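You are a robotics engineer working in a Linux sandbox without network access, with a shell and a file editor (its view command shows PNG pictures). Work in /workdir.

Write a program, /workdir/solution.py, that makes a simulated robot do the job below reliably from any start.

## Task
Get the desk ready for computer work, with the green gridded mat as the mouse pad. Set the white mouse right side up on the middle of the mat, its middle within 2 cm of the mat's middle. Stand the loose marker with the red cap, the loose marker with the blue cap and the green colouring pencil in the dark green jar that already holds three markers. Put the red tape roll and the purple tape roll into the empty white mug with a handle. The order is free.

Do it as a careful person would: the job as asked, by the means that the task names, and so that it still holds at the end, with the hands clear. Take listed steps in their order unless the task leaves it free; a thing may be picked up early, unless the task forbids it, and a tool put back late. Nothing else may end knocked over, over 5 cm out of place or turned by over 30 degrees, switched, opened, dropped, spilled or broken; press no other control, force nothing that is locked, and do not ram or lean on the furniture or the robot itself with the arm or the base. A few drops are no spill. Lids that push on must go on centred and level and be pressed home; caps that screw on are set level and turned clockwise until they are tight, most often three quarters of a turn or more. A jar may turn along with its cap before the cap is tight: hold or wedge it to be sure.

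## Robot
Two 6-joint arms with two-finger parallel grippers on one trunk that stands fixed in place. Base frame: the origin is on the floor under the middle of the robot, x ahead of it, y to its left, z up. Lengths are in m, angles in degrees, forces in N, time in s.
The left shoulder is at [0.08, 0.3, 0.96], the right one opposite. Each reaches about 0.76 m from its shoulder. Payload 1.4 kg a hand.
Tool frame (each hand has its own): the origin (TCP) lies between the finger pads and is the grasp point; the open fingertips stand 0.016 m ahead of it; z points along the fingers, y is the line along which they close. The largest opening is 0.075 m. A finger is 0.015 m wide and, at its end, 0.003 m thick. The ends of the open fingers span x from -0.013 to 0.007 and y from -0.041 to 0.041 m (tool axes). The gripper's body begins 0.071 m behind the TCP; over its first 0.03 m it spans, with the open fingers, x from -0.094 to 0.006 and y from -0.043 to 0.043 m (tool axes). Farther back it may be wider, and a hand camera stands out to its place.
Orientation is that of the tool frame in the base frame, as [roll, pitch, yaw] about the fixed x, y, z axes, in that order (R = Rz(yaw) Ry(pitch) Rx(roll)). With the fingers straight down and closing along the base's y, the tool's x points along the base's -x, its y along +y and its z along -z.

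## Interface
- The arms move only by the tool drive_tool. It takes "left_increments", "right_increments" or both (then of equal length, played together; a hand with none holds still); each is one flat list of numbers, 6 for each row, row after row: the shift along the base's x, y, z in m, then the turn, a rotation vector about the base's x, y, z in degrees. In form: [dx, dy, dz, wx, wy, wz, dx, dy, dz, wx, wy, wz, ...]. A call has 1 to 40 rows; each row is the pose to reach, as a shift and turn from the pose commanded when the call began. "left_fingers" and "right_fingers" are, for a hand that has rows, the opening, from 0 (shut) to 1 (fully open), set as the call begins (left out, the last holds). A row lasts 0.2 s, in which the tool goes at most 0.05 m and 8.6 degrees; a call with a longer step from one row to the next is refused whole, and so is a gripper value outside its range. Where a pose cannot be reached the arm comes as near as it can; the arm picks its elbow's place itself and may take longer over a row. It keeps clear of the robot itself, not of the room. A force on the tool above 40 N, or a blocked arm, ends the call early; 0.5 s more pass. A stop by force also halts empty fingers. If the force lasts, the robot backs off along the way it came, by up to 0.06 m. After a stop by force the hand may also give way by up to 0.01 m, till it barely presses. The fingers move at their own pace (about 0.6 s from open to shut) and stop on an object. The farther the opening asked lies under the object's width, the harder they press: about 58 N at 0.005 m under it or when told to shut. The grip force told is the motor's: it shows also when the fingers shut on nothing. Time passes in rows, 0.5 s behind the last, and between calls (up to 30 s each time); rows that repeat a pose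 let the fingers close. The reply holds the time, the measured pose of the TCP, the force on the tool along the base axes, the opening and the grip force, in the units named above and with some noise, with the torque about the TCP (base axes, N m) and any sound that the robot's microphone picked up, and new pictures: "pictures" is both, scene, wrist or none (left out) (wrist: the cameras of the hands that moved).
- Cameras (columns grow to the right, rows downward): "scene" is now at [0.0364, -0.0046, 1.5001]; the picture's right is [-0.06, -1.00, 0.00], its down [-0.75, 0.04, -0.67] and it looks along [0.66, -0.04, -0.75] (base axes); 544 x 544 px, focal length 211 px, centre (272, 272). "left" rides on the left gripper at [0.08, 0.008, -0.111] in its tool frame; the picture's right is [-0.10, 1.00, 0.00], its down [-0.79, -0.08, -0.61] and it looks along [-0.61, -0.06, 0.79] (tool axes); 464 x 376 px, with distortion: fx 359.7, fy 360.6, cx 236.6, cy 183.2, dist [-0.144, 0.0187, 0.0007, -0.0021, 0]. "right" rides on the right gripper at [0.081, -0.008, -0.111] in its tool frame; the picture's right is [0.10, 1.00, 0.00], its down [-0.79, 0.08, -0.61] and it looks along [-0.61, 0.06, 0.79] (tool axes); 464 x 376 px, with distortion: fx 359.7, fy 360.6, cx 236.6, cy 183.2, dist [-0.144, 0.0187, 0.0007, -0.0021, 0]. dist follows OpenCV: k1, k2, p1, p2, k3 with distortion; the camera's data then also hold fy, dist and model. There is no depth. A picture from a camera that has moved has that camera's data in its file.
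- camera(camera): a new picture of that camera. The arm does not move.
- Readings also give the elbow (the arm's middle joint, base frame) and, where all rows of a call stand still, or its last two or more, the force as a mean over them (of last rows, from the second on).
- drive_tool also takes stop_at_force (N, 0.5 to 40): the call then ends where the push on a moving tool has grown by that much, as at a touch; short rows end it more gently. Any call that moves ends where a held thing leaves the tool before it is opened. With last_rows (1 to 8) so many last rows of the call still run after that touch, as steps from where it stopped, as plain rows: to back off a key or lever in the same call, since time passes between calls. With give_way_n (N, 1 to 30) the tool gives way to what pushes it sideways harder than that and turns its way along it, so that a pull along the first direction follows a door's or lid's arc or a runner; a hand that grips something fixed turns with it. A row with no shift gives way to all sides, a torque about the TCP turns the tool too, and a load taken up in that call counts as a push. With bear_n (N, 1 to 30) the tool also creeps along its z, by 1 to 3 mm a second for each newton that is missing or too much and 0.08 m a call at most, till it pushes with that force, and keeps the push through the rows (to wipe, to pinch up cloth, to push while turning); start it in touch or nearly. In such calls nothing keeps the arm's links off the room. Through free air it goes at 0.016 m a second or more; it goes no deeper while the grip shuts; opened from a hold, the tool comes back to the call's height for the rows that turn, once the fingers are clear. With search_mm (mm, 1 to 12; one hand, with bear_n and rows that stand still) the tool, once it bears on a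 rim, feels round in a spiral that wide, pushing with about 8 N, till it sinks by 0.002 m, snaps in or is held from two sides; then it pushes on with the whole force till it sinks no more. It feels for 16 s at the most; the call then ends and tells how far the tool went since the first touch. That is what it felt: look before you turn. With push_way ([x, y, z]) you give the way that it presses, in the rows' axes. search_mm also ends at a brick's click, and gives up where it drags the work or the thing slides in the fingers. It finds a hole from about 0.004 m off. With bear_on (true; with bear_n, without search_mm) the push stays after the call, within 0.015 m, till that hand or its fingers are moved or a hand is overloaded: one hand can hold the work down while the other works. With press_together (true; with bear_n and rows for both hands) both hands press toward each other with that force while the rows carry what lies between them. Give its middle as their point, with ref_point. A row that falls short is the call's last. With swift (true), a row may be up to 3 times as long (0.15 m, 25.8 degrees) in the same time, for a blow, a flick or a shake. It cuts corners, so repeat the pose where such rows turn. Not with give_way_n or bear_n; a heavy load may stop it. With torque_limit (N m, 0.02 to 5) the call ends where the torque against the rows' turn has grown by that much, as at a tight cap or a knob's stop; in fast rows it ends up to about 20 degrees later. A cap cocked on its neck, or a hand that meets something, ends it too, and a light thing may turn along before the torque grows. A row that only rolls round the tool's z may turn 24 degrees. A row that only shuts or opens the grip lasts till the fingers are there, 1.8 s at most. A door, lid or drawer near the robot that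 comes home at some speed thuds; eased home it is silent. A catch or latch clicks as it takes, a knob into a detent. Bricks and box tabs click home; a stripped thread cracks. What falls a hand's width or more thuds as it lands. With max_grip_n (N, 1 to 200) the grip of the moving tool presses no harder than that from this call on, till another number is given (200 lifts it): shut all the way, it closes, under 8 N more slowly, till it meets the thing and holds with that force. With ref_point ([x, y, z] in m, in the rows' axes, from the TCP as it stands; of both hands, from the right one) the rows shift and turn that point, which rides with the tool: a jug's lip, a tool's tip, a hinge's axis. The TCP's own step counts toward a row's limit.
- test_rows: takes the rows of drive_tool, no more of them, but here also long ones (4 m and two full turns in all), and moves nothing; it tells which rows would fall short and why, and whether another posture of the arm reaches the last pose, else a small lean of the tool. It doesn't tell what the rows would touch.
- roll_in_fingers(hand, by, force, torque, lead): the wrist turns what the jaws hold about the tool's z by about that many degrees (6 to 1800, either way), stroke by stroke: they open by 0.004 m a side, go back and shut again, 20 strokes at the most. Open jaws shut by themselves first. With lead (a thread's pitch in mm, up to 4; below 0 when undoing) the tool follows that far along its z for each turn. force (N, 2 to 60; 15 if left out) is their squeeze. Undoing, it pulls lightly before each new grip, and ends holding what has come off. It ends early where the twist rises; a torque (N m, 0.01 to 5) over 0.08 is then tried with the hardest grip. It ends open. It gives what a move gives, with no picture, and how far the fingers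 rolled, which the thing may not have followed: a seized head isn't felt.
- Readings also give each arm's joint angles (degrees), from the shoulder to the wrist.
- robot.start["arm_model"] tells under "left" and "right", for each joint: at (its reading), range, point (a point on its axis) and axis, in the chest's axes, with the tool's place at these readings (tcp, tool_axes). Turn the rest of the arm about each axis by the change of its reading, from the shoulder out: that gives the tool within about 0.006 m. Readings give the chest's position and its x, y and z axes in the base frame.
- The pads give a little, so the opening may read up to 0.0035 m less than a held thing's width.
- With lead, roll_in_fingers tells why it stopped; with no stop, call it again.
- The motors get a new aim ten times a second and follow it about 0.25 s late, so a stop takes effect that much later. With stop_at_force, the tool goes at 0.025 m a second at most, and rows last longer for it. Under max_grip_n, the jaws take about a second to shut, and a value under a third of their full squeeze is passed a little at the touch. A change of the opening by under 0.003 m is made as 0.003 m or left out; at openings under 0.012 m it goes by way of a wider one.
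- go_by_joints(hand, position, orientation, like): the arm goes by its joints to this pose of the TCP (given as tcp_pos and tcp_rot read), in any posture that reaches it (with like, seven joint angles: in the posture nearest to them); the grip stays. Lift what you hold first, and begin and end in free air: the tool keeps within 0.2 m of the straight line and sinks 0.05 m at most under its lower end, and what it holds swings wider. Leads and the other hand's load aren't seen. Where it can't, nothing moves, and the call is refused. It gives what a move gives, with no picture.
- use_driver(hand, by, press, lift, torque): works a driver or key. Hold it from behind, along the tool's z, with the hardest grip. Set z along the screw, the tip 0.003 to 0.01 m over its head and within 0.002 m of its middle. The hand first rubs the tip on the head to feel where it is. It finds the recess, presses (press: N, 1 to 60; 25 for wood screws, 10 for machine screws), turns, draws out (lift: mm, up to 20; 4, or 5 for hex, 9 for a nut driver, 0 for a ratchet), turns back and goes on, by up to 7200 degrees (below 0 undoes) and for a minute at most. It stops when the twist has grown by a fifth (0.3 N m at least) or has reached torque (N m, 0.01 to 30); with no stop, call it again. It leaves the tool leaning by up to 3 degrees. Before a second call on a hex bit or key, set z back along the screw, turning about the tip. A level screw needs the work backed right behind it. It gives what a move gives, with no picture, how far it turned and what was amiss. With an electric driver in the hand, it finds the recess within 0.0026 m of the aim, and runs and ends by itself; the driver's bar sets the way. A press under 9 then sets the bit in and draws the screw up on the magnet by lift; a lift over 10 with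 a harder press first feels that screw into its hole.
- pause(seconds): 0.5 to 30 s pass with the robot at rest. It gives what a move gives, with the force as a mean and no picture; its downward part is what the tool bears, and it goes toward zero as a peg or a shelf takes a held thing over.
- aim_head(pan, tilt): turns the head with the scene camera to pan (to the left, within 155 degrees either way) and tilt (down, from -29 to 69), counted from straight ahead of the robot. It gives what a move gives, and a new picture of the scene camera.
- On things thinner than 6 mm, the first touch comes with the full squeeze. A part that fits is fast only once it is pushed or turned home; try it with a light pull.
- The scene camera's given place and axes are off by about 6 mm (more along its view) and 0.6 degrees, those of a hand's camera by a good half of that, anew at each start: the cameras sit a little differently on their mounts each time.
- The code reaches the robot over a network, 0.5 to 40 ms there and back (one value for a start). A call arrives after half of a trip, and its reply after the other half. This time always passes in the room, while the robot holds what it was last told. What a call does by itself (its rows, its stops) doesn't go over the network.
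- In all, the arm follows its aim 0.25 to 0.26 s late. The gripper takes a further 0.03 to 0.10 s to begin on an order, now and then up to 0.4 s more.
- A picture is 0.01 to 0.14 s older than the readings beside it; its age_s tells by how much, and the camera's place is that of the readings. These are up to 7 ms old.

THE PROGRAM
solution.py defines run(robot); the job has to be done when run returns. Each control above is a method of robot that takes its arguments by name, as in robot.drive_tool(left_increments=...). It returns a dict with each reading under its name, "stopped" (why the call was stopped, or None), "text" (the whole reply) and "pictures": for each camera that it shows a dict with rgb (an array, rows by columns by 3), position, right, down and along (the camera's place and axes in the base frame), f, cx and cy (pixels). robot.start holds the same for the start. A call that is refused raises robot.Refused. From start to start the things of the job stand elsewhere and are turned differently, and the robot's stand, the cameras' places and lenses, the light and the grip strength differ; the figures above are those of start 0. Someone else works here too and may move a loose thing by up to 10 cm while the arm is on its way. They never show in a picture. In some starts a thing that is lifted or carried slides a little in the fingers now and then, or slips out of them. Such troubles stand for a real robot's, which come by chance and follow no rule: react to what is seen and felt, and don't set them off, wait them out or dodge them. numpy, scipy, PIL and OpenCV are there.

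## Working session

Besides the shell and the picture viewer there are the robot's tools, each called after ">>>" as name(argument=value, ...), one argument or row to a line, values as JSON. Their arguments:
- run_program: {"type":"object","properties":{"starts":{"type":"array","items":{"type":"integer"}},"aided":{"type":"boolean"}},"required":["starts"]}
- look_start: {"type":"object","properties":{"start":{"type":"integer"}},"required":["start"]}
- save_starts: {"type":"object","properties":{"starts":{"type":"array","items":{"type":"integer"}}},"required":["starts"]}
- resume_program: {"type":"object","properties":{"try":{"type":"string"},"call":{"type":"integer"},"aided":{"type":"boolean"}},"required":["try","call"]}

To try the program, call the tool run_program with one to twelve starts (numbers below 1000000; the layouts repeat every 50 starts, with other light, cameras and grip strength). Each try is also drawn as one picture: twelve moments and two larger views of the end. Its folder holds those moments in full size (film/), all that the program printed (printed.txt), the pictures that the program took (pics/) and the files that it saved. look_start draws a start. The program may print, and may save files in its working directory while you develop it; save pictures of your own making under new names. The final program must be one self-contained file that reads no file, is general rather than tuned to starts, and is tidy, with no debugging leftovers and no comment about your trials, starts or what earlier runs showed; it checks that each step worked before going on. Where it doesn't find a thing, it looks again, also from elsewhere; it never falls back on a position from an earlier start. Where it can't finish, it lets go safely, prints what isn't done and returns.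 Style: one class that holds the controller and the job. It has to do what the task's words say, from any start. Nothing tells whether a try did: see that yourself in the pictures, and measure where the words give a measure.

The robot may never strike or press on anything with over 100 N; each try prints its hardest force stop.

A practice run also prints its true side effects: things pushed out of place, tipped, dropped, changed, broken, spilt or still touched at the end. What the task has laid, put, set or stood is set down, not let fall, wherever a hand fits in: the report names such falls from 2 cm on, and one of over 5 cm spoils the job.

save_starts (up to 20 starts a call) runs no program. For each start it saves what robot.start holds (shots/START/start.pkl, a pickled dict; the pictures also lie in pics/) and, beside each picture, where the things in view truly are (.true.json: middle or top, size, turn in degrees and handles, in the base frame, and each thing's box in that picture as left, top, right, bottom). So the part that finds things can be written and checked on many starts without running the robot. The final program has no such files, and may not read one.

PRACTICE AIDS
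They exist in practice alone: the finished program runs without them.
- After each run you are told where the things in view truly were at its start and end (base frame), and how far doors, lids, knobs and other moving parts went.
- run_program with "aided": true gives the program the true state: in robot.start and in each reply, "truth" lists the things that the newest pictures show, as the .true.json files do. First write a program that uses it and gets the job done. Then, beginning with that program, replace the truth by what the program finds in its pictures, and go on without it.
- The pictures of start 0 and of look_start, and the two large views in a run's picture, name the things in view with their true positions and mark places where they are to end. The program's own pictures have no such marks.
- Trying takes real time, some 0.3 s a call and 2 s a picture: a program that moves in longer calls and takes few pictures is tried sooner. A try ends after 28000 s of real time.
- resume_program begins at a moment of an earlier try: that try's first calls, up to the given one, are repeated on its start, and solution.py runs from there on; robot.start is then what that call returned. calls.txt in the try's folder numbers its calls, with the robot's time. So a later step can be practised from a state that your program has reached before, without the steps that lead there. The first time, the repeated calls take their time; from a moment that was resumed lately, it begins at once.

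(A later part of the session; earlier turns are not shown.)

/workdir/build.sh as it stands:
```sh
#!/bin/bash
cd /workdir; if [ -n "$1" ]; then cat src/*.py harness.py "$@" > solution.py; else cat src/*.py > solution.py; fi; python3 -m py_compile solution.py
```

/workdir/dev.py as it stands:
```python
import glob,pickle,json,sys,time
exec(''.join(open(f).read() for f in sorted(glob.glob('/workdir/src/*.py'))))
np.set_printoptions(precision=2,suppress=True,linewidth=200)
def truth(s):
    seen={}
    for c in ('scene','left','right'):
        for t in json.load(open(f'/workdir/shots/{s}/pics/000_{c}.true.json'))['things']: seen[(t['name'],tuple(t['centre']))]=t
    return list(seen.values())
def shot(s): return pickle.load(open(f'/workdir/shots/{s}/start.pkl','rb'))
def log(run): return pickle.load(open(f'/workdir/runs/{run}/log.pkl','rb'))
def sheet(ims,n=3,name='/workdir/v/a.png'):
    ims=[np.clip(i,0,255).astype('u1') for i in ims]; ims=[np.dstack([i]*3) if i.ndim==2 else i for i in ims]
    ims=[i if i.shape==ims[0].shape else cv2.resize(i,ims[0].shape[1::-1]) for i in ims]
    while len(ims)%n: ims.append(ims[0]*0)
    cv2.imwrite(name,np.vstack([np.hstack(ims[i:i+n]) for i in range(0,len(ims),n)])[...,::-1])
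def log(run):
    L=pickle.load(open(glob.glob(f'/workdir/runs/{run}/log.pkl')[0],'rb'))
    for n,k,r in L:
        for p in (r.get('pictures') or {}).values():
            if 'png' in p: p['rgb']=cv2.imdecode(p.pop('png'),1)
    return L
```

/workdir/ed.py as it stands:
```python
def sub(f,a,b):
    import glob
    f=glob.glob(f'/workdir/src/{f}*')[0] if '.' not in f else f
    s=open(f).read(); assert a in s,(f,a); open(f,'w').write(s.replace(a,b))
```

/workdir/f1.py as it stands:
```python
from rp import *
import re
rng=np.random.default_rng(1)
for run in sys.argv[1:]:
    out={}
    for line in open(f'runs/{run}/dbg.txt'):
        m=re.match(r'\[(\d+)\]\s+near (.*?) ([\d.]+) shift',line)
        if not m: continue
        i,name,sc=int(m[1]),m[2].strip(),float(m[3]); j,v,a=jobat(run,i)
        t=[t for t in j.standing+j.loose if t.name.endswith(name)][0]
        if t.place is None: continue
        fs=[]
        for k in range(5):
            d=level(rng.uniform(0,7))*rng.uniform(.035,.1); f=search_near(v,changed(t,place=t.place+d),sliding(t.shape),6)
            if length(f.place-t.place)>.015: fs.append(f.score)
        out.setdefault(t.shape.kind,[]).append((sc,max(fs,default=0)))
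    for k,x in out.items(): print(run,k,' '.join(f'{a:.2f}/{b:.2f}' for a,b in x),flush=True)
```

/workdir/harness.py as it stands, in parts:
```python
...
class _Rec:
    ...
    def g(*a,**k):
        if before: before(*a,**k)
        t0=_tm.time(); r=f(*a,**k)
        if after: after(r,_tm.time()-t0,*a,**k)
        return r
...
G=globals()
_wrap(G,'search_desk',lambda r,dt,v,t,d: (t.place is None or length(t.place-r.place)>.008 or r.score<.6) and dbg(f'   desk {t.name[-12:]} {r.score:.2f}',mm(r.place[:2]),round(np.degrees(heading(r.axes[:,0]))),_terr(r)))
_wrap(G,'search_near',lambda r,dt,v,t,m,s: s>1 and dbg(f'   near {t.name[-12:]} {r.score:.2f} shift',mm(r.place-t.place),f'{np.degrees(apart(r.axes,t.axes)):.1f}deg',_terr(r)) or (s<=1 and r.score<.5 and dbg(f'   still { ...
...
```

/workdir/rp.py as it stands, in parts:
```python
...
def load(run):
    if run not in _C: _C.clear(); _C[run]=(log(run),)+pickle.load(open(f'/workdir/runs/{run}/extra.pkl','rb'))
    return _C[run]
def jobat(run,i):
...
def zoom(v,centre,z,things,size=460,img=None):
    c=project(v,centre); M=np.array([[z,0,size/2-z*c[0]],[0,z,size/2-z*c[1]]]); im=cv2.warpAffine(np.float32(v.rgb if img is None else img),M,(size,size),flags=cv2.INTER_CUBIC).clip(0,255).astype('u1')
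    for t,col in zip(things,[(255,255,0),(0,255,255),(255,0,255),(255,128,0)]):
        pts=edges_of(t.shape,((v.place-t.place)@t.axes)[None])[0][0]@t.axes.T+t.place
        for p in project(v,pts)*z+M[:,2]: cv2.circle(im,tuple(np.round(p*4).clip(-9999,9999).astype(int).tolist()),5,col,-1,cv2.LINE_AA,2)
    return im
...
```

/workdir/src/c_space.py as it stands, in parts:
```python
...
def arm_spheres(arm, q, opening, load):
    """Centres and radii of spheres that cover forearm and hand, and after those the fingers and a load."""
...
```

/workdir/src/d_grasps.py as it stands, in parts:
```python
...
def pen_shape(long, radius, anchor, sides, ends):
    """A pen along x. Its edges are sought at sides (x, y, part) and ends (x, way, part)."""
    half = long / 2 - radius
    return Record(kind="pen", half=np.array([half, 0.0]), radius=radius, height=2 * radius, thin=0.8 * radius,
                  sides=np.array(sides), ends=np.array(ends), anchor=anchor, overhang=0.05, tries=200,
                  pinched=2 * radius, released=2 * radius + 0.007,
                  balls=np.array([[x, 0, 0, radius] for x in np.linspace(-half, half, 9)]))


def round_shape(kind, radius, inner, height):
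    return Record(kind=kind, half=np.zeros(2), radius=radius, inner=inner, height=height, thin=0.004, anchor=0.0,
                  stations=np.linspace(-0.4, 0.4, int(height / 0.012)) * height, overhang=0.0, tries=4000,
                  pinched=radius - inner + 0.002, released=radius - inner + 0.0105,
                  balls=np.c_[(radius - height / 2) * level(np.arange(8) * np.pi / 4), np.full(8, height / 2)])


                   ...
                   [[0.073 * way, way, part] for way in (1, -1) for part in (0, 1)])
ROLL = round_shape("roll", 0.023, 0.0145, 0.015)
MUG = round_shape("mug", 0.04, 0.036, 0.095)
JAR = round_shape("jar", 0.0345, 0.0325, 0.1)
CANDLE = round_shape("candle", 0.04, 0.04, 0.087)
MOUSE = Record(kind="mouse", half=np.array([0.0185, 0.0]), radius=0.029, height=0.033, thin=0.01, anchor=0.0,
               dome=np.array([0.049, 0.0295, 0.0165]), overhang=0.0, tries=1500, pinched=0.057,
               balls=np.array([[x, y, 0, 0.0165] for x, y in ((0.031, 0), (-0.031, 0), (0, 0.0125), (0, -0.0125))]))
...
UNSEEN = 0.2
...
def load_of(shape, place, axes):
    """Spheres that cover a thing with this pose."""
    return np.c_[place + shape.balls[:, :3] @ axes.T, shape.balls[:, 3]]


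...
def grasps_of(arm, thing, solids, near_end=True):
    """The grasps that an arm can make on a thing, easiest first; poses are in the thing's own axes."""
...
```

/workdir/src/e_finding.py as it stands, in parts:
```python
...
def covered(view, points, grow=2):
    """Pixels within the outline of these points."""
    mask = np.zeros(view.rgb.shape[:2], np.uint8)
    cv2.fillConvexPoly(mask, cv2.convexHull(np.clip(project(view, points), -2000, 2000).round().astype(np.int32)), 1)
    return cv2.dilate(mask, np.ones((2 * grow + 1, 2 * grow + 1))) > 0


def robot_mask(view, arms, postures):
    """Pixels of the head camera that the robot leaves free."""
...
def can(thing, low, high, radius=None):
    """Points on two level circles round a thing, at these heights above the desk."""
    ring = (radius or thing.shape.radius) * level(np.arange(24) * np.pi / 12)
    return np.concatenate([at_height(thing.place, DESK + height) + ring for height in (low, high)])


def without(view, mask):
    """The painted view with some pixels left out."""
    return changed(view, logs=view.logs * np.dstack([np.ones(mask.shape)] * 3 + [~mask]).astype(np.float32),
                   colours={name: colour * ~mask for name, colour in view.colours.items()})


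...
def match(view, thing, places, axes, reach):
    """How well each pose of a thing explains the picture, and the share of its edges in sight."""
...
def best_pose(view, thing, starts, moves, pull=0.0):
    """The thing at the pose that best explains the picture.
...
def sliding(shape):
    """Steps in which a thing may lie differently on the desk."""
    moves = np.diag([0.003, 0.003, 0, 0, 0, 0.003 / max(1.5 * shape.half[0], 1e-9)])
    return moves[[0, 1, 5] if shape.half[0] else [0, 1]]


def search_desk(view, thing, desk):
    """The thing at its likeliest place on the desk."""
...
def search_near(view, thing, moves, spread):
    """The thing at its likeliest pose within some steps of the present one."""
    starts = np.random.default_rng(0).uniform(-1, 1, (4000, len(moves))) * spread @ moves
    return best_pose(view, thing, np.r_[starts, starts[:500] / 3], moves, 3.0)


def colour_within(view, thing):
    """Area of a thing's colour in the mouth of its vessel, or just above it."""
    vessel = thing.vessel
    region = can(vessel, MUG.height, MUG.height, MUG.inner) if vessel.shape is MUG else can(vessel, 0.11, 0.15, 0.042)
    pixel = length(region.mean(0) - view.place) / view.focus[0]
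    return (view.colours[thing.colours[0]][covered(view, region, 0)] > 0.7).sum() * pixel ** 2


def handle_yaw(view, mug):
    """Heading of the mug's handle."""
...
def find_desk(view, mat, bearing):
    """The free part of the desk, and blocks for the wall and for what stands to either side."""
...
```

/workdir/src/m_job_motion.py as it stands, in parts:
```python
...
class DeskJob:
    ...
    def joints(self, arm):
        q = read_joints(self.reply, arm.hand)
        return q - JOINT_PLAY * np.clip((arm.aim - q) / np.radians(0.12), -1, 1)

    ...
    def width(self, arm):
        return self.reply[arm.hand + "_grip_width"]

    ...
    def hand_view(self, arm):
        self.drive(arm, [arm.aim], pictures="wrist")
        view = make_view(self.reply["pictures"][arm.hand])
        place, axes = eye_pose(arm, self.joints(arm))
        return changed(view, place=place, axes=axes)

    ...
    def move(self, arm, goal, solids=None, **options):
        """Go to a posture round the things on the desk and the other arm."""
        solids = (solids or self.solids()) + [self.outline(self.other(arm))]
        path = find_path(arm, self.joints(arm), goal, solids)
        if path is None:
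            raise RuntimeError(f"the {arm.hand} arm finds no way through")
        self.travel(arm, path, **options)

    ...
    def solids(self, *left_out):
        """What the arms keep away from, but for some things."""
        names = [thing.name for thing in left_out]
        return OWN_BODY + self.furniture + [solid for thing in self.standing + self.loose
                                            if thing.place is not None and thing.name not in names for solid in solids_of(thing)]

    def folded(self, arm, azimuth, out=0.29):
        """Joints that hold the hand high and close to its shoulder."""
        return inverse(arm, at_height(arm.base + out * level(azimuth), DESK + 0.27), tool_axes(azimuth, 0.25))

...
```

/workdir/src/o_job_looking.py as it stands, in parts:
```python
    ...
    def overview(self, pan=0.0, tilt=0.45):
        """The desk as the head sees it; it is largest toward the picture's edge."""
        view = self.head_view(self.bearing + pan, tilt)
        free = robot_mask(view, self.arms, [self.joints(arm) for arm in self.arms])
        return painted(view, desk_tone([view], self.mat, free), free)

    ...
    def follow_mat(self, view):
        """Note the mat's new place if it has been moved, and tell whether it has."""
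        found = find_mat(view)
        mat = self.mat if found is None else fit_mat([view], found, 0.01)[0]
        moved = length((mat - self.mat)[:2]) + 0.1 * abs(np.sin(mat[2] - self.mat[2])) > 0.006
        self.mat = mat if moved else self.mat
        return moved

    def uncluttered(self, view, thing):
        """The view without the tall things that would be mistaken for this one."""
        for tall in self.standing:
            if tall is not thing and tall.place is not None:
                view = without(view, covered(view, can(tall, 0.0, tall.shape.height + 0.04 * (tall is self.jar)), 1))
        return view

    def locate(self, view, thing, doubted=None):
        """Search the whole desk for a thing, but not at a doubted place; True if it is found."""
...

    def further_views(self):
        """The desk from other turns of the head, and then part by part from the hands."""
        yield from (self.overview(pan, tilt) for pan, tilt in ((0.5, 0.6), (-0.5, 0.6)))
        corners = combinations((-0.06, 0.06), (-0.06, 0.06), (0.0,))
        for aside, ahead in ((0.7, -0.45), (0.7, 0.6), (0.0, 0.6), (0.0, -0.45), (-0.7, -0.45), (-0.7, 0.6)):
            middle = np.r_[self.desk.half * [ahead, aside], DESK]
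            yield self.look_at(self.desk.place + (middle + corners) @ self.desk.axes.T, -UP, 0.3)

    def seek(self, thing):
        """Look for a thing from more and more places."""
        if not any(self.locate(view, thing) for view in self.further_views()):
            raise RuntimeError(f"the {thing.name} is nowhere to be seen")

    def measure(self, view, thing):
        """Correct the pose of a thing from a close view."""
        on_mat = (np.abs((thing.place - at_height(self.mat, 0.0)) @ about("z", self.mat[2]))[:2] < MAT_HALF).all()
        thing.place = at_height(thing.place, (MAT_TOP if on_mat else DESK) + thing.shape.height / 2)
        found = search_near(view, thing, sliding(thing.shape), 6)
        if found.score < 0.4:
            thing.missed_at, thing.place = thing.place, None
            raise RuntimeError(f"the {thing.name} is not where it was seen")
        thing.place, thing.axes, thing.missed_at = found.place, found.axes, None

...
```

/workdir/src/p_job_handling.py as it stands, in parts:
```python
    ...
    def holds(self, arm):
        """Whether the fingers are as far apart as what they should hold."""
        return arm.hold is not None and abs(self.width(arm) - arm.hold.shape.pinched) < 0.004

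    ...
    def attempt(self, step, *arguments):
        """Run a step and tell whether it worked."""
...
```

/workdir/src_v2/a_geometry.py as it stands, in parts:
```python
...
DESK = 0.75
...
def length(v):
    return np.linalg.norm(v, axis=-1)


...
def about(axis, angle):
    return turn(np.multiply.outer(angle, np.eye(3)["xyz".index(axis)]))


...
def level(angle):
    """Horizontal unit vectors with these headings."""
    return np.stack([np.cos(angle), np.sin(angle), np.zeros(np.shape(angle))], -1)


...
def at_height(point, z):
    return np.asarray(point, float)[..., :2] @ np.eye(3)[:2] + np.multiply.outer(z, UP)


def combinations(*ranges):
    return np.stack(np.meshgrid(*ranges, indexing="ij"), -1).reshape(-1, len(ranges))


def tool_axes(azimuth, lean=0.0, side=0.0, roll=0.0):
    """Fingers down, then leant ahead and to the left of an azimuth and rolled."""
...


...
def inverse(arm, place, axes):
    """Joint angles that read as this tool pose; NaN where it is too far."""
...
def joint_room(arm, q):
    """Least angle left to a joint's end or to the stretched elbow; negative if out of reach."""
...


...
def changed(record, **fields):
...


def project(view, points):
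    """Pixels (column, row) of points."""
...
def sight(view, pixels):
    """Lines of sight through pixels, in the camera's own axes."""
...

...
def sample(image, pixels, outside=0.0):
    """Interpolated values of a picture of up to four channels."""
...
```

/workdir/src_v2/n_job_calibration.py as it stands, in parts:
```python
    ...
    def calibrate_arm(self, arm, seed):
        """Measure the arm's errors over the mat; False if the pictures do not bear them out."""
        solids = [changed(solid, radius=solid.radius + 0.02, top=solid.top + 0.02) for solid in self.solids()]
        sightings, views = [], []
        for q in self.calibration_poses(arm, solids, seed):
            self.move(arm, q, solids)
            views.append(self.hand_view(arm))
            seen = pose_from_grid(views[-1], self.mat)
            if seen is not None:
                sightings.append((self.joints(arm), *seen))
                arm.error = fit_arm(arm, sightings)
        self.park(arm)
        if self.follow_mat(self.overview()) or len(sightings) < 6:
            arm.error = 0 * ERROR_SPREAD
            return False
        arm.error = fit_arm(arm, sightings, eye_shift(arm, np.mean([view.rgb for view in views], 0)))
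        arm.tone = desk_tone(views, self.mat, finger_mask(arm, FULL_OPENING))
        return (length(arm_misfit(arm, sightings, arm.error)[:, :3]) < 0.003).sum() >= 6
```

```bash
cd /workdir; cat runs/009_start9/dbg.txt | cut -c1-200; for s in 4 13 72; do echo == $s; sed -n '/plan white mouse/,$p' runs/009_start$s/dbg.txt | grep -v "tape roll 0.[012]" | cut -c1-130 | head -24; done
```

```text
[10] mat [276 330] 134.9 [-0.    -0.002  0.003  0.002  0.     0.011]
[10] survey t= 16.1
[11] desk [[289, -275, 665, 335], [323, 335, 448, 735]] 44.9
[11]    desk white mug 0.77 [468 255] 0 err [1 0 0]
[11]    desk rk green jar 0.86 [323 512] 0 err [ 3 -1  0]
[11]    desk candle 0.59 [469 397] 0 
[11]    desk ed tape roll 1.22 [297 224] 0 err [ 0 -2 -2]
[11]    desk le tape roll 0.22 [277 645] 0 err [13  8  0]
[11]    desk  the red cap 1.24 [264 170] 127 err [0 0 0]
[11]    desk the blue cap 1.24 [393 144] 138 err [-1 -1  0]
[11]    desk green pencil 1.32 [420 170] 129 err [-4  3  0]
[11]    desk white mouse 0.96 [572 287] 126 err [ 398 -241    0]
[28] fit left 8 [ 0.2 -0.6  0.4 -4.6  0.2 -0.5] hand [-0.1 -0.  -3.3] resid [39.7  1.  18.4  0.6  1.3  1.4  1.7  0.8]
[29]   reply: None ['right hand out of reach, approached as far as the arm can: row 30 (row 30: the arm would meet the other arm; short by 0.014 m and 3.0 degrees)']
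[29] TROUBLE the right arm fell short of a pose ['tidy', 'calibrate', '<genexpr>', 'calibrate_arm', 'move', 'travel', 'drive']
[30] end t= 73.4
== 4
[235]  plan white mouse left cost 0.4 relay None 0s z [ 0.17  0.02 -0.98]
[237]    near white mouse 0.91 shift [ 0 -1  0] 2.8deg err [-2  0  0]
[241]   grip 0.000 -> 0.057 [414 189 769] [1.7, -1.8, 2.3]
[251]   lower left [2 1 2] [-11.0, 7.2, 2.1]
[252]   grip 0.075 -> 0.0748 [470   1 771] [-4.1, 2.7, 1.0]
[255]    near white mouse 1.29 shift [ 0 -1  0] 2.8deg err [-2 -1  0]
[255] survey t= 445.9
[257]    desk le tape roll -0.00 [ 323 -204] 0 err [-232   -5  -21]
[257]    desk  the red cap 0.25 [337 233] 96 err [-304  180  -68]
[257]    desk the blue cap 0.48 [ 338 -328] 179 err [-299 -364  -77]
[257]    desk green pencil 0.20 [ 565 -226] 136 err [ -72 -262  -80]
[257] survey t= 451.4
[258]    desk the blue cap 0.48 [ 339 -328] 180 err [-298 -364  -77]
[258]  plan marker with the blue cap right cost 7.0 relay None 0s z [-0.   -0.16 -0.99]
[260]    near the blue cap 0.39 shift [ 6 -9  0] 0.1deg err [-292 -373  -77]
[260] TROUBLE the marker with the blue cap is not where it was seen ['put_away', 'reach_for', 'measure']
[260] survey t= 460.5
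[262]    desk the blue cap 0.49 [ 336 -328] 180 err [-301 -364  -77]
[262]  plan marker with the blue cap right cost 6.7 relay None 0s z [-0.   -0.16 -0.99]
[264]    near the blue cap 0.42 shift [  7 -10   0] 0.3deg err [-295 -374  -77]
[264]  plan marker with the blue cap right cost 14.1 relay None 0s z [ 0.   -0.21 -0.98]
[266]    near the blue cap 0.40 shift [4 1 0] 0.0deg err [-290 -373  -77]
[266] TROUBLE the marker with the blue cap is not where it was seen ['put_away', 'reach_for', 'measure']
[266] survey t= 474.7
== 13
[250]  plan white mouse left cost 0.3 relay None 0s z [ 0.26  0.02 -0.97]
[252]    near white mouse 0.91 shift [-2 -2  0] 2.0deg err [-1 -1  0]
[256]   grip 0.000 -> 0.0569 [436 237 770] [1.8, -1.2, 3.3]
[266]   lower left [0 0 1] [0.2, 0.4, 2.1]
[267]   grip 0.075 -> 0.075 [475  40 772] [-3.5, 2.4, 1.3]
[270]    near white mouse 1.15 shift [2 1 0] 1.8deg err [-1  0  0]
[270] survey t= 461.4
[272]    desk le tape roll -0.00 [ 322 -262] 0 
[272]    desk  the red cap 0.35 [338 385] -98 err [-281  296  -77]
[272]    desk the blue cap 0.47 [ 346 -279] 179 err [-281 -350  -68]
[272]    desk green pencil 0.20 [292  62] 91 err [-327  -27  -80]
[272] survey t= 466.8
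[273]    desk the blue cap 0.47 [ 350 -279] 179 err [-277 -350  -68]
[273]  plan marker with the blue cap right cost 6.6 relay None 0s z [-0.   -0.16 -0.99]
[275]    near the blue cap 0.38 shift [ -1 -11   0] 0.9deg err [-279 -361  -68]
[275] TROUBLE the marker with the blue cap is not where it was seen ['put_away', 'reach_for', 'measure']
[275] survey t= 476.1
[277]    desk the blue cap 0.48 [ 347 -279] 179 err [-280 -350  -68]
[277]  plan marker with the blue cap right cost 7.1 relay None 0s z [-0.   -0.16 -0.99]
[279]    near the blue cap 0.40 shift [ -2 -10   0] 0.5deg err [-282 -360  -68]
[279] TROUBLE the marker with the blue cap is not where it was seen ['put_away', 'reach_for', 'measure']
[279] survey t= 488.8
[281]    desk the blue cap 0.46 [ 348 -279] 179 err [-279 -350  -68]
[281]  plan marker with the blue cap right cost 6.8 relay None 0s z [-0.   -0.16 -0.99]
== 72
[234]  plan white mouse left cost 0.0 relay None 0s z [ 0.26  0.03 -0.97]
[236]    near white mouse 1.00 shift [-2  1  0] 2.3deg err [-2 -1  0]
[240]   grip 0.000 -> 0.057 [467 211 769] [1.5, 0.5, 3.3]
[248]   lower left [1 1 2] [2.1, -0.9, 1.1]
[249]   grip 0.075 -> 0.0747 [478  36 771] [-0.8, 0.5, 1.3]
[252]    near white mouse 1.13 shift [4 0 0] 1.7deg err [ 1 -2  0]
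[252] survey t= 431.8
[254]    desk  the red cap 0.29 [336 355] -99 err [-263  229  -68]
[254]    desk the blue cap 0.49 [ 352 -281] 180 err [-247 -407  -68]
[254]    desk green pencil 0.20 [316  14] 90 err [-283 -112  -70]
[254] survey t= 437.5
[255]    desk the blue cap 0.50 [ 347 -281] 179 err [-252 -407  -68]
[255]  plan marker with the blue cap right cost 7.3 relay None 1s z [-0.   -0.16 -0.99]
[257]    near the blue cap 0.44 shift [  8 -10   0] 0.3deg err [-244 -417  -68]
[257]  plan marker with the blue cap right cost 12.3 relay None 0s z [ 0.08 -0.21 -0.97]
[259]    near the blue cap 0.41 shift [0 0 0] 0.7deg err [-244 -416  -68]
[265]   grip 0.000 -> 0.0 [ 408 -286  764] [-1.2, -0.7, 1.2]
[266]   grip 0.025 -> 0.0248 [ 408 -288  764] [-0.3, -0.6, 2.4]
[268] TROUBLE the marker with the blue cap is not in the hand ['put_away', 'pick', 'check_hold']
[268] survey t= 460.7
[270]    desk the blue cap 0.50 [ 582 -143] -64 err [ -27 -263  -77]
[270]  plan marker with the blue cap right cost 1.0 relay None 0s z [ 0.05  0.02 -1.  ]
[272]    near the blue cap 0.09 shift [ 1 -1  0] 1.8deg err [ -55 -259  -68]
[272] TROUBLE the marker with the blue cap is not where it was seen ['put_away', 'reach_for', 'measure']
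```

```bash
cd /workdir && sed -n '/plan purple/,$p' runs/009_start18/dbg.txt | grep -v "tape roll 0.[012]" | cut -c1-170 | grep -v "survey" | grep -i "purple\|le tape\|TROUBLE\|grip.*[0-9] 1[0-9][0-9] \|reply\|desk  the red" | head -40;  grep -B8 -A6 "TROUBLE the white mug" runs/009_start72/dbg.txt | cut -c1-150; sed -n '/plan purple/,/within purple/p' runs/009_start76/dbg.txt | cut -c1-140 | grep -v survey | head -30
python3 -c "
from rp import *
ims=[]
for r,i,k in (('009_start4',258,3),('009_start4',264,3),('009_start9',11,5)):
    j,v,a=jobat(r,i); t=j.loose[k]
    if j.desk is None: j.desk,_=find_desk(v,j.mat,j.bearing)
    f=search_near(v,t,sliding(t.shape),6) if a else search_desk(j.uncluttered(v,t),t,j.desk)
    ims.append(zoom(v,f.place if k!=5 else np.array([.3,.45,.75]),1.2 if a else 3,[f],560,v.rgb*(.6+.4*v.logs[...,3:])))
sheet(ims,3)
"
```

```text
[80]  plan purple tape roll left cost 27.3 relay right 1s z [ 0.71 -0.41 -0.57]
[82]    near le tape roll 0.97 shift [ 3 -3  0] 0.0deg err [ 1 -2  0]
[88]   grip 0.000 -> 0.0062 [724 108 776] [-5.1, 1.2, 2.5]
[89]   grip 0.028 -> 0.0282 [725 110 775] [-0.6, -0.2, 0.3]
[91] TROUBLE the purple tape roll is not in the hand ['put_away', 'pick', 'check_hold']
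[93] TROUBLE there is no way to take hold of the purple tape roll ['put_away', 'reach_for', 'plan']
[94] TROUBLE there is no way to take hold of the purple tape roll ['put_away', 'reach_for', 'plan']
[194]   grip 0.000 -> 0.057 [524 188 771] [0.5, -0.7, 2.2]
[196]   reply: stopped in row 3 (left hand): the held thing left the tool; the commanded pose is now the measured one ['stopped in row 3 (left hand): the held thing left 
[196] TROUBLE stopped in row 3 (left hand): the held thing left the tool; the commanded pose is now the measured one ['put_away', 'pick', 'slide', 'travel', 'drive']
[197]   grip 0.075 -> 0.075 [512 187 828] [-0.8, -0.5, 0.2]
[205]   grip 0.000 -> 0.0568 [511 141 772] [0.4, -1.1, 2.9]
[219] TROUBLE there is no way to take hold of the purple tape roll ['put_away', 'reach_for', 'plan']
[220] TROUBLE there is no way to take hold of the purple tape roll ['put_away', 'reach_for', 'plan']
[221] TROUBLE there is no way to take hold of the purple tape roll ['put_away', 'reach_for', 'plan']
[222]    desk  the red cap 0.57 [283  28] 1 err [-426    7  -77]
[223]    desk  the red cap 0.55 [282  23] 7 err [-427    2  -77]
[225] TROUBLE the marker with the red cap is not where it was seen ['put_away', 'reach_for', 'measure']
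[227]    desk  the red cap 0.55 [283  27] 2 err [-426    6  -77]
[229] TROUBLE the marker with the red cap is not where it was seen ['put_away', 'reach_for', 'measure']
[231]    desk  the red cap 0.58 [278  21] 10 err [-431    0  -77]
[233] TROUBLE the marker with the red cap is not where it was seen ['put_away', 'reach_for', 'measure']
[235]    desk  the red cap 0.48 [286  18] 12 err [-423   -3  -77]
[237] TROUBLE the marker with the red cap is not where it was seen ['put_away', 'reach_for', 'measure']
[239]    desk  the red cap 0.56 [279  28] 0 err [-430    7  -77]
[241] TROUBLE the marker with the red cap is not where it was seen ['put_away', 'reach_for', 'measure']
[243]    desk  the red cap 0.52 [282  21] 9 err [-427    0  -77]
[12]    desk  the red cap 1.38 [ 380 -180] 90 err [0 0 0]
[12]    desk the blue cap 1.41 [ 435 -213] -84 err [ 0 -4  0]
[12]    desk green pencil 1.26 [ 487 -198] 84 err [-1  6  0]
[12]    desk white mouse 1.37 [473 210] 8 err [ 0 -2  0]
[30] fit left 8 [-0.1  0.5  0.   4.2 -0.7 -0.6] hand [ 0.4  0.2 -3.3] resid [1.  0.4 1.1 1.2 0.4 0.5 0.6 0.7]
[48] fit right 8 [ 0.1 -1.   0.1  2.5 -0.6  0. ] hand [ 0.5 -0.1 -2.7] resid [0.4 0.4 0.8 1.  1.4 0.4 0.1 0.7]
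[50]    near rk green jar 0.59 shift [-3 -1  0] 0.0deg err [-1 -3  0]
[53]    near white mug 0.27 shift [14 15  0] 0.0deg err [36 52  0]
[53] TROUBLE the white mug is not where it was seen ['inspect', 'measure']
[53] survey t= 106.7
[55]    desk white mug 0.95 [ 542 -194] 0 err [ 2 -5  0]
[55]  plan red tape roll right cost 6.8 relay None 3s z [ 0.34  0.06 -0.94]
[57]    near ed tape roll 1.11 shift [-4  1  0] 0.0deg err [-3 -1  0]
[62]   grip 0.000 -> 0.0111 [412 -36 772] [-1.1, 0.4, 1.2]
[69]    near ed tape roll 0.77 shift [ 0 -2  2] 1.5deg err [-1 -1  2]
[85]  plan purple tape roll left cost 27.0 relay right 1s z [ 0.81 -0.14 -0.57]
[87]    near le tape roll 0.85 shift [8 3 0] 0.0deg err [6 4 0]
[87]  plan purple tape roll left cost 28.4 relay right 1s z [ 0.82  0.   -0.57]
[89]    near le tape roll 0.67 shift [-1 -3  0] 0.0deg err [5 2 0]
[96]   grip 0.000 -> 0.0062 [735 218 775] [0.3, 0.0, 1.9]
[97]   grip 0.028 -> 0.0281 [735 218 775] [-5.3, 1.8, 1.3]
[99] TROUBLE the purple tape roll is not in the hand ['put_away', 'pick', 'check_hold']
[101]  plan purple tape roll left cost 27.0 relay right 1s z [ 0.81 -0.14 -0.57]
[103]    near le tape roll 0.89 shift [8 3 0] 0.0deg err [6 4 0]
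[103]  plan purple tape roll left cost 29.5 relay right 1s z [ 0.82  0.   -0.57]
[105]    near le tape roll 0.75 shift [-2 -2  0] 0.0deg err [4 3 0]
[112]   grip 0.000 -> 0.0062 [738 216 777] [0.4, -0.6, -0.4]
[113]   grip 0.028 -> 0.0281 [736 217 773] [-1.3, 0.5, 0.9]
[115] TROUBLE the purple tape roll is not in the hand ['put_away', 'pick', 'check_hold']
[117]    desk le tape roll 1.09 [693 147] 0 err [-2  0  0]
[117]  plan purple tape roll left cost 9.5 relay right 1s z [ 0.72  0.26 -0.64]
[119]    near le tape roll 1.00 shift [3 2 0] 0.0deg err [1 2 0]
[126]   grip 0.000 -> 0.0099 [688 162 773] [-2.9, 1.3, 1.3]
[134]   lower left [ 3 -2  9] [-3.8, 4.3, 3.1]
[135]   grip 0.028 -> 0.0278 [461   6 775] [-2.4, 2.1, 2.4]
[139]    desk le tape roll 1.26 [479 -10] 0 err [ 0  1 -2]
[139]  plan purple tape roll right cost 1.5 relay None 1s z [ 0.34  0.06 -0.94]
[141]    near le tape roll 1.00 shift [-2 -2  0] 0.0deg err [-2 -1  0]
[145]   grip 0.000 -> 0.0108 [476 -29 771] [3.4, 1.6, 2.6]
[152]    near le tape roll 1.11 shift [0 0 1] 0.3deg err [-2  0  3]
[152]    near white mug 0.57 shift [1 1 0] 0.0deg err [-2  2  0]
[153]   lined up cost 2.1 [ 610 -210  814] [ 0.27  0.15 -0.95] hold [ 0 16 11] err [0 1 0]
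[161]   lower left [ 3 -1  6] [-5.3, -1.6, 3.9]
[162]   grip 0.019 -> 0.0189 [ 614 -211  822] [-0.1, -0.7, -0.3]
[164]    within purple tape roll 3.77
```

View /workdir/v/a.png

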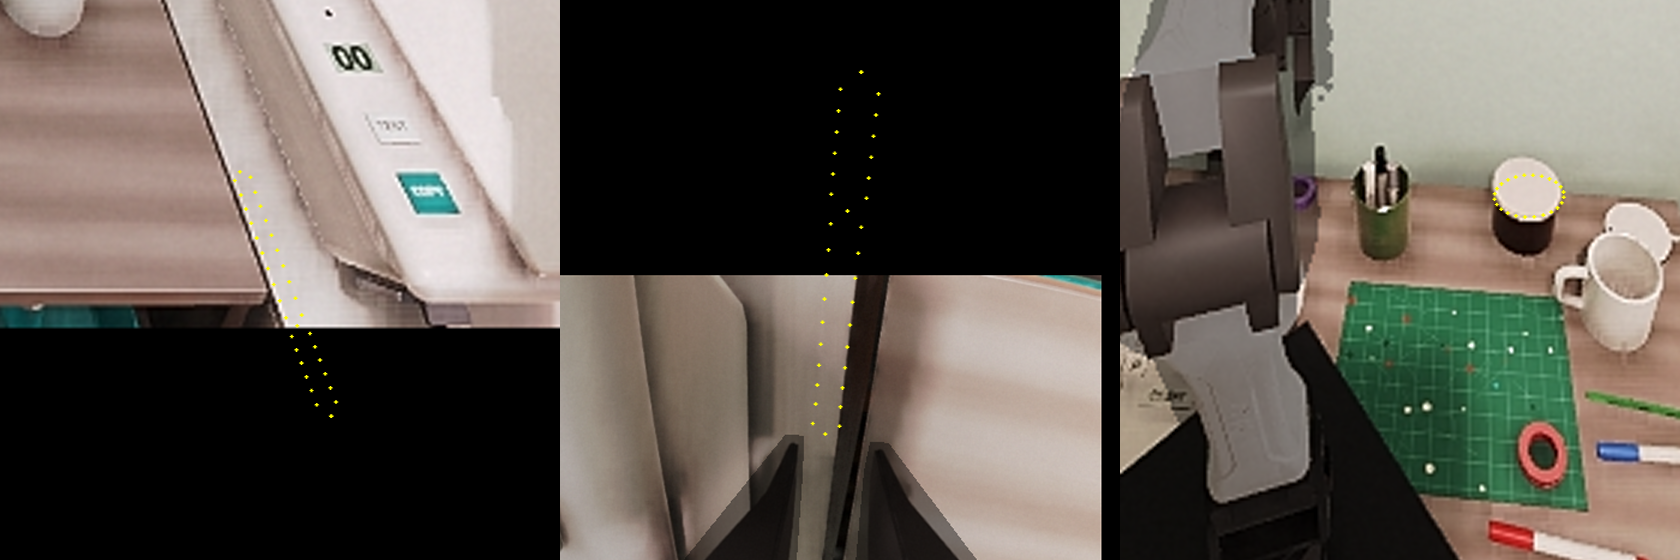

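```bash
cd /workdir && cat > f2.py <<'E'
from rp import *
run='009_start18'; L,V,S=load(run); j,v,a=jobat(run,94); t=j.loose[1]; print(t.place, j.jar.place, j.desk.place+j.desk.axes@np.r_[j.desk.half,0], [(f.place[:2]-f.half) for f in j.furniture])
arm=j.arms[0]; print(arm.links, arm.wrist, np.degrees(arm.error[:6]), arm.error[6:])
for p in ([.735,.123],[.744,.118],[.75,.15],[.75,.1]):
    t.place=at_height(p,.7575); G=grasps_of(arm,t,j.solids(t),False)
    print(p,len(G),[round(g.cost,1) for g in G[:5]], len(grasps_of(arm,t,[],False)), [len(grasps_of(arm,t,[s],False)) for s in j.solids(t)])
j,v,a=jobat(run,82); ims=[v.rgb]
j,v,a=jobat('009_start76',89); ims.append(v.rgb)
sheet(ims,2)
E
python3 f2.py; ls runs/009_start18/film runs/009_start76/film | tr '\n' ' '
```

```text
[0.74 0.12 0.76] [0.73 0.03 0.8 ] [0.77 0.24 0.  ] [array([ 0.79, -1.01]), array([ 0.33, -0.82]), array([0.42, 0.24]), array([0.58, 0.27])]
(np.float64(0.020000000000000004), np.float64(0.2639914581951469), np.float64(0.25223756659149726), np.float64(0.07399636840602417)) [-0.04  0.   -0.17] [ 0.05 -0.01  0.17 -1.91  0.07  0.95] [-0.01  0.    0.    0.01 -0.01 -0.   -0.    0.    0.    0.01 -0.   -0.    0.    0.   -0.  ]
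[0.735, 0.123] 5 [np.float64(16.4), np.float64(16.4), np.float64(17.2), np.float64(17.8), np.float64(18.1)] 6 [6, 6, 6, 6, 6, 6, 6, 6, 6, 6, 6, 6, 6, 6, 6, 6, 5]
[0.744, 0.118] 0 [] 0 [0, 0, 0, 0, 0, 0, 0, 0, 0, 0, 0, 0, 0, 0, 0, 0, 0]
[0.75, 0.15] 0 [] 0 [0, 0, 0, 0, 0, 0, 0, 0, 0, 0, 0, 0, 0, 0, 0, 0, 0]
[0.75, 0.1] 0 [] 0 [0, 0, 0, 0, 0, 0, 0, 0, 0, 0, 0, 0, 0, 0, 0, 0, 0]
runs/009_start18/film: 00_0s.png 01_15s.png 02_54s.png 03_91s.png 04_135s.png 05_180s.png 06_253s.png 07_350s.png 08_402s.png 09_408s.png 10_443s.png 11_465s.png  runs/009_start76/film: 00_0s.png 01_15s.png 02_45s.png 03_79s.png 04_110s.png 05_160s.png 06_191s.png 07_258s.png 08_354s.png 09_410s.png 10_465s.png 11_500s.png 
```

View /workdir/v/a.png

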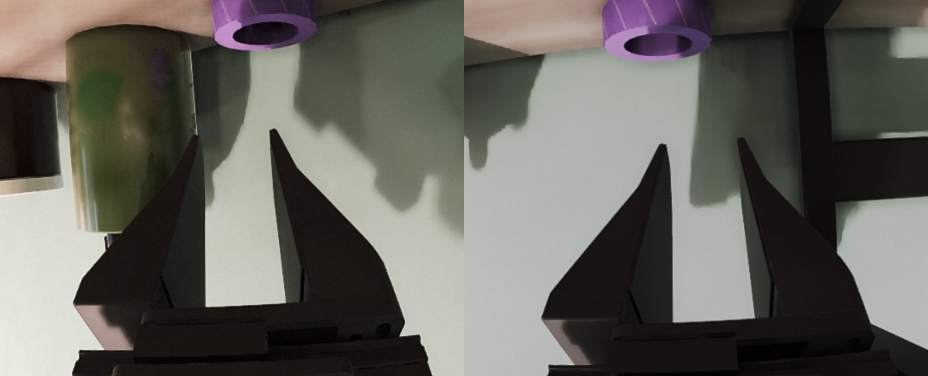

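```bash
cd /workdir && cat > f3.py <<'E'
from rp import *
j,v,a=jobat('009_start9',11); arm=j.arms[0]; print(np.degrees(arm.limits).T)
R=about('z',np.radians(45)); P=at_height(combinations(np.arange(.4,.66,.01),np.arange(.15,.4,.01)),DESK)@R.T; px=project(v,P)
for out in (.29,.4,.46,.52,.58,.62):
    o=[]
    for az in (90,110,130,150,170):
        q=j.folded(arm,np.radians(az),out); f=robot_mask(v,[arm],[q]); o.append(1-sample(f,px).mean())
    print(out,np.array(o),np.degrees(q).round(),joint_room(arm,q).round(2))
for out,z,l in ((.55,1.0,.7),(.6,1.0,.9),(.65,1.02,1.1)):
    o=[]
    for az in (90,110,130,150,170):
        az=np.radians(az); q=inverse(arm,at_height(arm.base+out*level(az),z),tool_axes(az,l)); f=robot_mask(v,[arm],[q]); o.append(1-sample(f,px).mean())
    print(out,np.array(o),np.degrees(q).round(),joint_room(arm,q).round(2))
E
python3 f3.py
```

```text
[[-148.  -88.    2.  -88.    2. -118.]
 [ 173.  118.  175.   88.  178.  118.]]
0.29 [0.65 0.62 0.59 0.57 0.57] [-170.    1.   94.   71.   90.    0.] -0.38
0.4 [0.42 0.28 0.19 0.13 0.1 ] [-170.   27.   61.   78.   90.    0.] -0.38
0.46 [1. 1. 1. 1. 1.] [-170.   nan   nan   nan   90.    0.] -1.0
0.52 [1. 1. 1. 1. 1.] [-170.   nan   nan   nan   90.    0.] -1.0
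0.58 [1. 1. 1. 1. 1.] [-170.   nan   nan   nan   90.    0.] -1.0
0.62 [1. 1. 1. 1. 1.] [-170.   nan   nan   nan   90.    0.] -1.0
0.55 [0.39 0.25 0.16 0.1  0.1 ] [-170.   37.   57.   46.   90.    0.] -0.38
0.6 [0.39 0.25 0.15 0.1  0.1 ] [-170.   39.   60.   29.   90.    0.] -0.38
0.65 [0.37 0.23 0.15 0.1  0.1 ] [-170.   44.   55.   18.   90.    0.] -0.38
```

```bash
cd /workdir && python3 - <<'E'
from ed import sub
sub('m_','''        return inverse(arm, at_height(arm.base + out * level(azimuth), DESK + 0.27), tool_axes(azimuth, 0.25))
''','''        place = at_height(arm.base + (0.29 + out) * level(azimuth), DESK + 0.27)
        return inverse(arm, place, tool_axes(azimuth, 0.25 + 2 * out))
''')
sub('m_','''    def folded(self, arm, azimuth, out=0.29):
        """Joints that hold the hand high and close to its shoulder."""''','''    def folded(self, arm, azimuth, out=0.0):
        """Joints that hold the hand high and close to its shoulder, or farther out."""''')
sub('m_','0.29 + 0.2 * aside)','0.3 * aside)')
sub('d_','''def outline_of(arm, q, opening, load):
    """The arm in these postures, as something for the other arm to keep away from."""
    centres, radii = arm_spheres(arm, np.reshape(q, (-1, 6)), opening, load)
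    keep = (radii > 0.015) | (radii == 0) | (np.arange(len(radii)) >= len(radii) - len(load))
    return Record(spheres=np.concatenate([np.c_[posture, radii + 0.015][keep] for posture in centres]))
''','''def whole_arm(arm, q, opening, load):
    """Spheres (x, y, z, radius) that cover an arm from its shoulder to its load."""
    balls = np.column_stack(arm_spheres(arm, q, opening, load))
    upper = np.linspace(np.r_[arm.base, 0.034], balls[4] * [1, 1, 1, 0.7], 6, endpoint=False)
    keep = (balls[:, 3] > 0.015) | (balls[:, 3] == 0) | (np.arange(len(balls)) >= len(balls) - len(load))
    return np.r_[upper, balls[keep]]


def outline_of(arm, postures, opening, load):
    """The arm in these postures, as something for the other arm to keep away from."""
    return Record(spheres=np.concatenate([whole_arm(arm, q, opening, load) for q in postures]) + [0, 0, 0, 0.02])
''')
sub('m_','outline_of(arm, self.joints(arm), arm.opening','outline_of(arm, [self.joints(arm)], arm.opening')
sub('e_','''        balls = np.column_stack(arm_spheres(arm, q, arm.opening, arm.load))
        upper = np.linspace(np.r_[arm.base, 0.032], balls[4] * [1, 1, 1, 0.75], 8)
        for ball in np.r_[balls, upper, np.linspace(balls[1], balls[4], 8)]:
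''','''        for ball in whole_arm(arm, q, arm.opening, arm.load):
''')
# per-part verdict
sub('e_','''def match(view, thing, places, axes, reach):
    """How well each pose of a thing explains the picture, and the share of its edges in sight."""
''','''def match(view, thing, places, axes, reach):
    """For each pose of a thing and each of its parts: the evidence for its edges, and the share of them in sight."""
''')
sub('e_','''    score = 1.0
    for k, colour''','''    parts = []
    for k, colour''')
sub('e_','''        score = score * np.maximum(np.where(seen[:, mine], gain, UNSEEN).mean(1), 0.02)
    return score ** (1 / len(thing.colours)), seen.mean(1)
''','''        parts.append([(gain * seen[:, mine]).mean(1), seen[:, mine].mean(1)])
    return np.transpose(parts, (1, 2, 0))


def overall(scores):
    """One score from those of a thing's parts."""
    return np.exp(np.log(np.maximum(scores, 0.02)).mean(-1))
''')
sub('e_','''def best_pose(view, thing, starts, moves, pull=0.0):
    """The thing at the pose that best explains the picture.
''','''def best_pose(view, thing, starts, moves, in_sight, pull=0.0):
    """The thing at the pose that best explains the picture, with a score for which a share has to be in sight.
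''')
sub('e_','''        score, seen = np.concatenate(parts, 1)
''','''        evidence, seen = np.concatenate(parts, 1)
        score = overall(evidence + UNSEEN * (1 - seen))
''')
sub('e_','score=UNSEEN + (score[k] - UNSEEN) / max(seen[k], 0.35))','score=overall(evidence[k] / np.maximum(seen[k], in_sight)))')
sub('e_','starts, sliding(shape))','starts, sliding(shape), 0.9)')
sub('e_','starts[:500] / 3], moves, 3.0)','starts[:500] / 3], moves, 0.3, 3.0)')
E
cat > f4.py <<'E'
# true / false scores of desk-wide searches in head views
from rp import *
names={}
for run in sys.argv[1:]:
    L,V,S=load(run); i=min(k for k in S)+1
    while 'scene' not in (L[i][2].get('pictures') or {}): i+=1
    j,v,a=jobat(run,i); j.desk,j.furniture=find_desk(v,j.mat,j.bearing); o=[]
    for t in j.standing+j.loose:
        u=j.uncluttered(v,t); f=search_desk(u,t,j.desk); t.place,t.axes=f.place,f.axes
        b=load_of(t.shape,f.place,f.axes) if t in j.loose else None
        P=(b[:,None,:3]+b[:,None,3:]*combinations(*[(-1,1)]*3)).reshape(-1,3) if b is not None else can(t,0,t.shape.height)
        g=search_desk(without(u,covered(u,P)),t,j.desk); o.append(f'{f.score:.2f}/{g.score:.2f}')
    print(run[-8:],' '.join(o),flush=True)
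E
echo mug jar candle red purple mred mblue pencil mouse; python3 f4.py 008_start5 008_start12 008_start21 008_start9 009_start4 009_start13 009_start18 009_start72 009_start76 2>&1 | tail -12
```

```text
mug jar candle red purple mred mblue pencil mouse
8_start5 0.73/0.53 0.87/0.45 0.55/0.41 1.12/0.40 1.13/0.02 1.35/0.52 1.16/0.13 1.24/0.19 1.16/0.71
_start12 0.69/0.50 0.88/0.38 0.50/0.37 1.11/0.37 1.01/0.02 1.32/0.56 1.01/0.13 1.24/0.05 1.15/0.67
_start21 0.79/0.53 0.86/0.38 0.63/0.40 1.32/0.45 1.15/0.02 1.36/0.55 1.26/0.11 1.21/0.02 1.28/0.72
8_start9 0.78/0.47 0.90/0.41 0.58/0.41 1.20/0.46 1.14/0.02 1.19/0.54 1.24/0.13 1.33/0.13 0.83/0.70
9_start4 0.78/0.48 0.85/0.29 0.64/0.38 1.36/0.44 1.18/0.02 1.42/0.45 1.35/0.12 1.28/0.08 1.38/0.71
_start13 0.70/0.54 0.90/0.38 0.56/0.33 1.23/0.37 1.12/0.02 1.23/0.60 1.22/0.12 1.21/0.02 1.20/0.65
_start18 0.76/0.52 0.87/0.39 0.64/0.28 1.30/0.41 1.15/0.02 1.32/0.54 1.25/0.12 1.27/0.13 1.27/0.65
_start72 0.84/0.49 0.87/0.35 0.63/0.41 1.35/0.40 1.25/0.02 1.38/0.61 1.41/0.11 1.26/0.02 1.37/0.75
_start76 0.66/0.47 0.92/0.34 0.52/0.40 1.08/0.36 1.01/0.02 1.21/0.49 1.03/0.10 1.24/0.07 1.16/0.55
```

```bash
cd /workdir && python3 - <<'E'
from ed import sub
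sub('d_','''                  pinched=2 * radius, released=2 * radius + 0.007,
''','''                  sure=0.75 if anchor else 0.6, pinched=2 * radius + np.array([-0.004, 0.004]), released=2 * radius + 0.007,
''')
sub('d_','def round_shape(kind, radius, inner, height):','def round_shape(kind, radius, inner, height, sure):')
sub('d_','''                  pinched=radius - inner + 0.002, released=radius - inner + 0.0105,
''','''                  sure=sure, pinched=radius - inner + np.array([-0.005, 0.007]), released=radius - inner + 0.0105,
''')
sub('d_','0.0145, 0.015)','0.0145, 0.015, 0.7)')
sub('d_','0.036, 0.095)','0.036, 0.095, 0.58)')
sub('d_','0.0325, 0.1)','0.0325, 0.1, 0.6)')
sub('d_','0.04, 0.087)','0.04, 0.087, 0.43)')
sub('d_','tries=1500, pinched=0.057,','tries=1500, sure=0.85, pinched=(0.053, 0.062),')
sub('p_','''        return arm.hold is not None and abs(self.width(arm) - arm.hold.shape.pinched) < 0.004''',
'''        return arm.hold is not None and arm.hold.shape.pinched[0] < self.width(arm) < arm.hold.shape.pinched[1]''')
s=open('src/o_job_looking.py').read()
a=s.index('    def uncluttered'); b=s.index('    def further_views')
s=s[:a]+'''    def search(self, view, thing):
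        """The likeliest pose of a thing on the desk, the tall things that could be mistaken for it aside."""
        for tall in self.standing:
            if tall is not thing and tall.place is not None:
                view = without(view, covered(view, can(tall, 0.0, tall.shape.height + 0.04 * (tall is self.jar)), 1))
        found = search_desk(view, thing, self.desk)
        return changed(found, axes=about("z", handle_yaw(view, found))) if thing is self.mug else found

    def survey(self, things):
        """Look over the desk for these things and the tall ones, with the arms out of the way."""
        self.attempt(self.park_both)
        view = self.overview()
        self.follow_mat(view)
        if self.desk is None:
            self.desk, self.furniture = find_desk(view, self.mat, self.bearing)
        for thing in self.standing:
            found = self.search(view, thing)
            if convincing(found) and (thing.place is None or length(found.place - thing.place) > 0.01):
                thing.place, thing.axes = found.place, found.axes
        for thing in things:
            found = self.search(view, thing)
            thing.place, thing.axes = (found.place, found.axes) if convincing(found) else (None, None)

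'''+s[b:]
open('src/o_job_looking.py','w').write(s)
sub('o_','''        if not any(self.locate(view, thing) for view in self.further_views()):
            raise RuntimeError(f"the {thing.name} is nowhere to be seen")
''','''        best = changed(thing, score=0.0)
        for view in self.further_views():
            best = max(best, self.search(view, thing), key=lambda found: found.score)
            if best.score > thing.shape.sure:
                break
        if best.score < 0.7 * thing.shape.sure:
            raise RuntimeError(f"the {thing.name} is nowhere to be seen")
        thing.place, thing.axes = best.place, best.axes
''')
sub('o_','        if found.score < 0.4:','        if found.score < 0.68 * thing.shape.sure:')
sub('e_','''def colour_within(''','''def convincing(found):
    """Whether a find scores high enough and is not the one that a closer look has refuted."""
    return found.score > found.shape.sure and (found.missed_at is None or length(found.place - found.missed_at) > 0.015)


def colour_within(''')
sub('n_','''            self.move(arm, q, solids)
            views.append(self.hand_view(arm))
''','''            if not self.attempt(self.move, arm, q, solids):
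                continue
            views.append(self.hand_view(arm))
''')
sub('harness.py','or r.score<.6)','or r.score<t.shape.sure+.05) and (r.score>.6*t.shape.sure or not t.done)')
sub('f1.py',"out.setdefault(t.shape.kind,[]).append((sc,max(fs,default=0)))","out.setdefault(t.shape.kind,[]).append((search_near(v,t,sliding(t.shape),6).score,max(fs,default=0)))")
sub('f1.py',"range(5)","range(2)")
E
python3 f1.py 008_start5 008_start12 009_start4 009_start13 009_start18 009_start76
```

```text
008_start5 jar 0.48/0.21 0.66/0.35 0.65/0.50 0.55/0.42
008_start5 mug 0.54/0.31 0.54/0.25 0.59/0.30
008_start5 roll 0.93/0.02 0.86/0.15 0.90/0.15
008_start5 pen 1.11/0.03 1.11/0.05 1.18/0.10 0.98/0.03 0.93/0.06 0.89/0.02 0.93/0.46 0.87/0.55
008_start5 mouse 0.82/0.09 1.17/0.12
008_start12 jar 0.56/0.28 0.66/0.38 0.65/0.22 0.59/0.36
008_start12 mug 0.49/0.21 0.45/0.16 0.52/0.32
008_start12 roll 0.89/0.20 0.86/0.02 0.86/0.02
008_start12 pen 1.19/0.02 1.07/0.05 0.49/0.02 1.19/0.06 1.20/0.02 0.74/0.53 0.84/0.10
008_start12 mouse 0.91/0.06 1.24/0.27
009_start4 jar 0.58/0.27 0.76/0.23 0.56/0.31 0.54/0.34 0.55/0.36
009_start4 mug 0.72/0.29 0.78/0.32 0.78/0.36
009_start4 roll 0.91/0.29 0.98/0.14 0.99/0.16
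009_start4 pen 1.17/0.02 1.06/0.02 1.04/0.12 0.90/0.02 0.11/0.04 0.11/0.07 0.11/0.10 0.11/0.11 0.11/0.04 0.11/0.04 0.11/0.12
009_start4 mouse 0.91/0.36 1.29/0.20
009_start13 jar 0.53/0.22 0.82/0.27 0.68/0.23 0.60/0.26
009_start13 mug 0.66/0.33 0.59/0.36 0.63/0.29
009_start13 roll 0.99/0.02 0.83/0.13 1.05/0.29
009_start13 pen 1.02/0.29 0.82/0.15 1.07/0.75 0.91/0.49 0.11/0.07 0.11/0.08 0.11/0.12 0.12/0.11 0.11/0.11 0.11/0.07
009_start13 mouse 0.91/0.21 1.15/0.43
009_start18 jar 0.58/0.22 0.79/0.30 0.68/0.31 0.71/0.20
009_start18 mug 0.55/0.16 0.52/0.30
009_start18 roll 0.88/0.02 0.98/0.02
009_start18 pen 1.09/0.02 1.24/0.02 0.87/0.02 0.09/0.06 0.09/0.06 0.08/0.13 0.08/0.02 0.09/0.11
009_start18 mouse 1.11/0.20 1.08/0.35 1.32/0.32
009_start76 jar 0.51/0.35 0.76/0.39 0.63/0.22 0.63/0.38
009_start76 mug 0.53/0.22 0.58/0.19 0.52/0.17
009_start76 roll 1.03/0.02 0.85/0.02 0.66/0.17 0.89/0.21 0.75/0.02 0.99/0.21 0.90/0.11
009_start76 pen 1.16/0.07 1.21/0.02 0.86/0.03
009_start76 mouse 0.86/0.42 1.42/0.22
```

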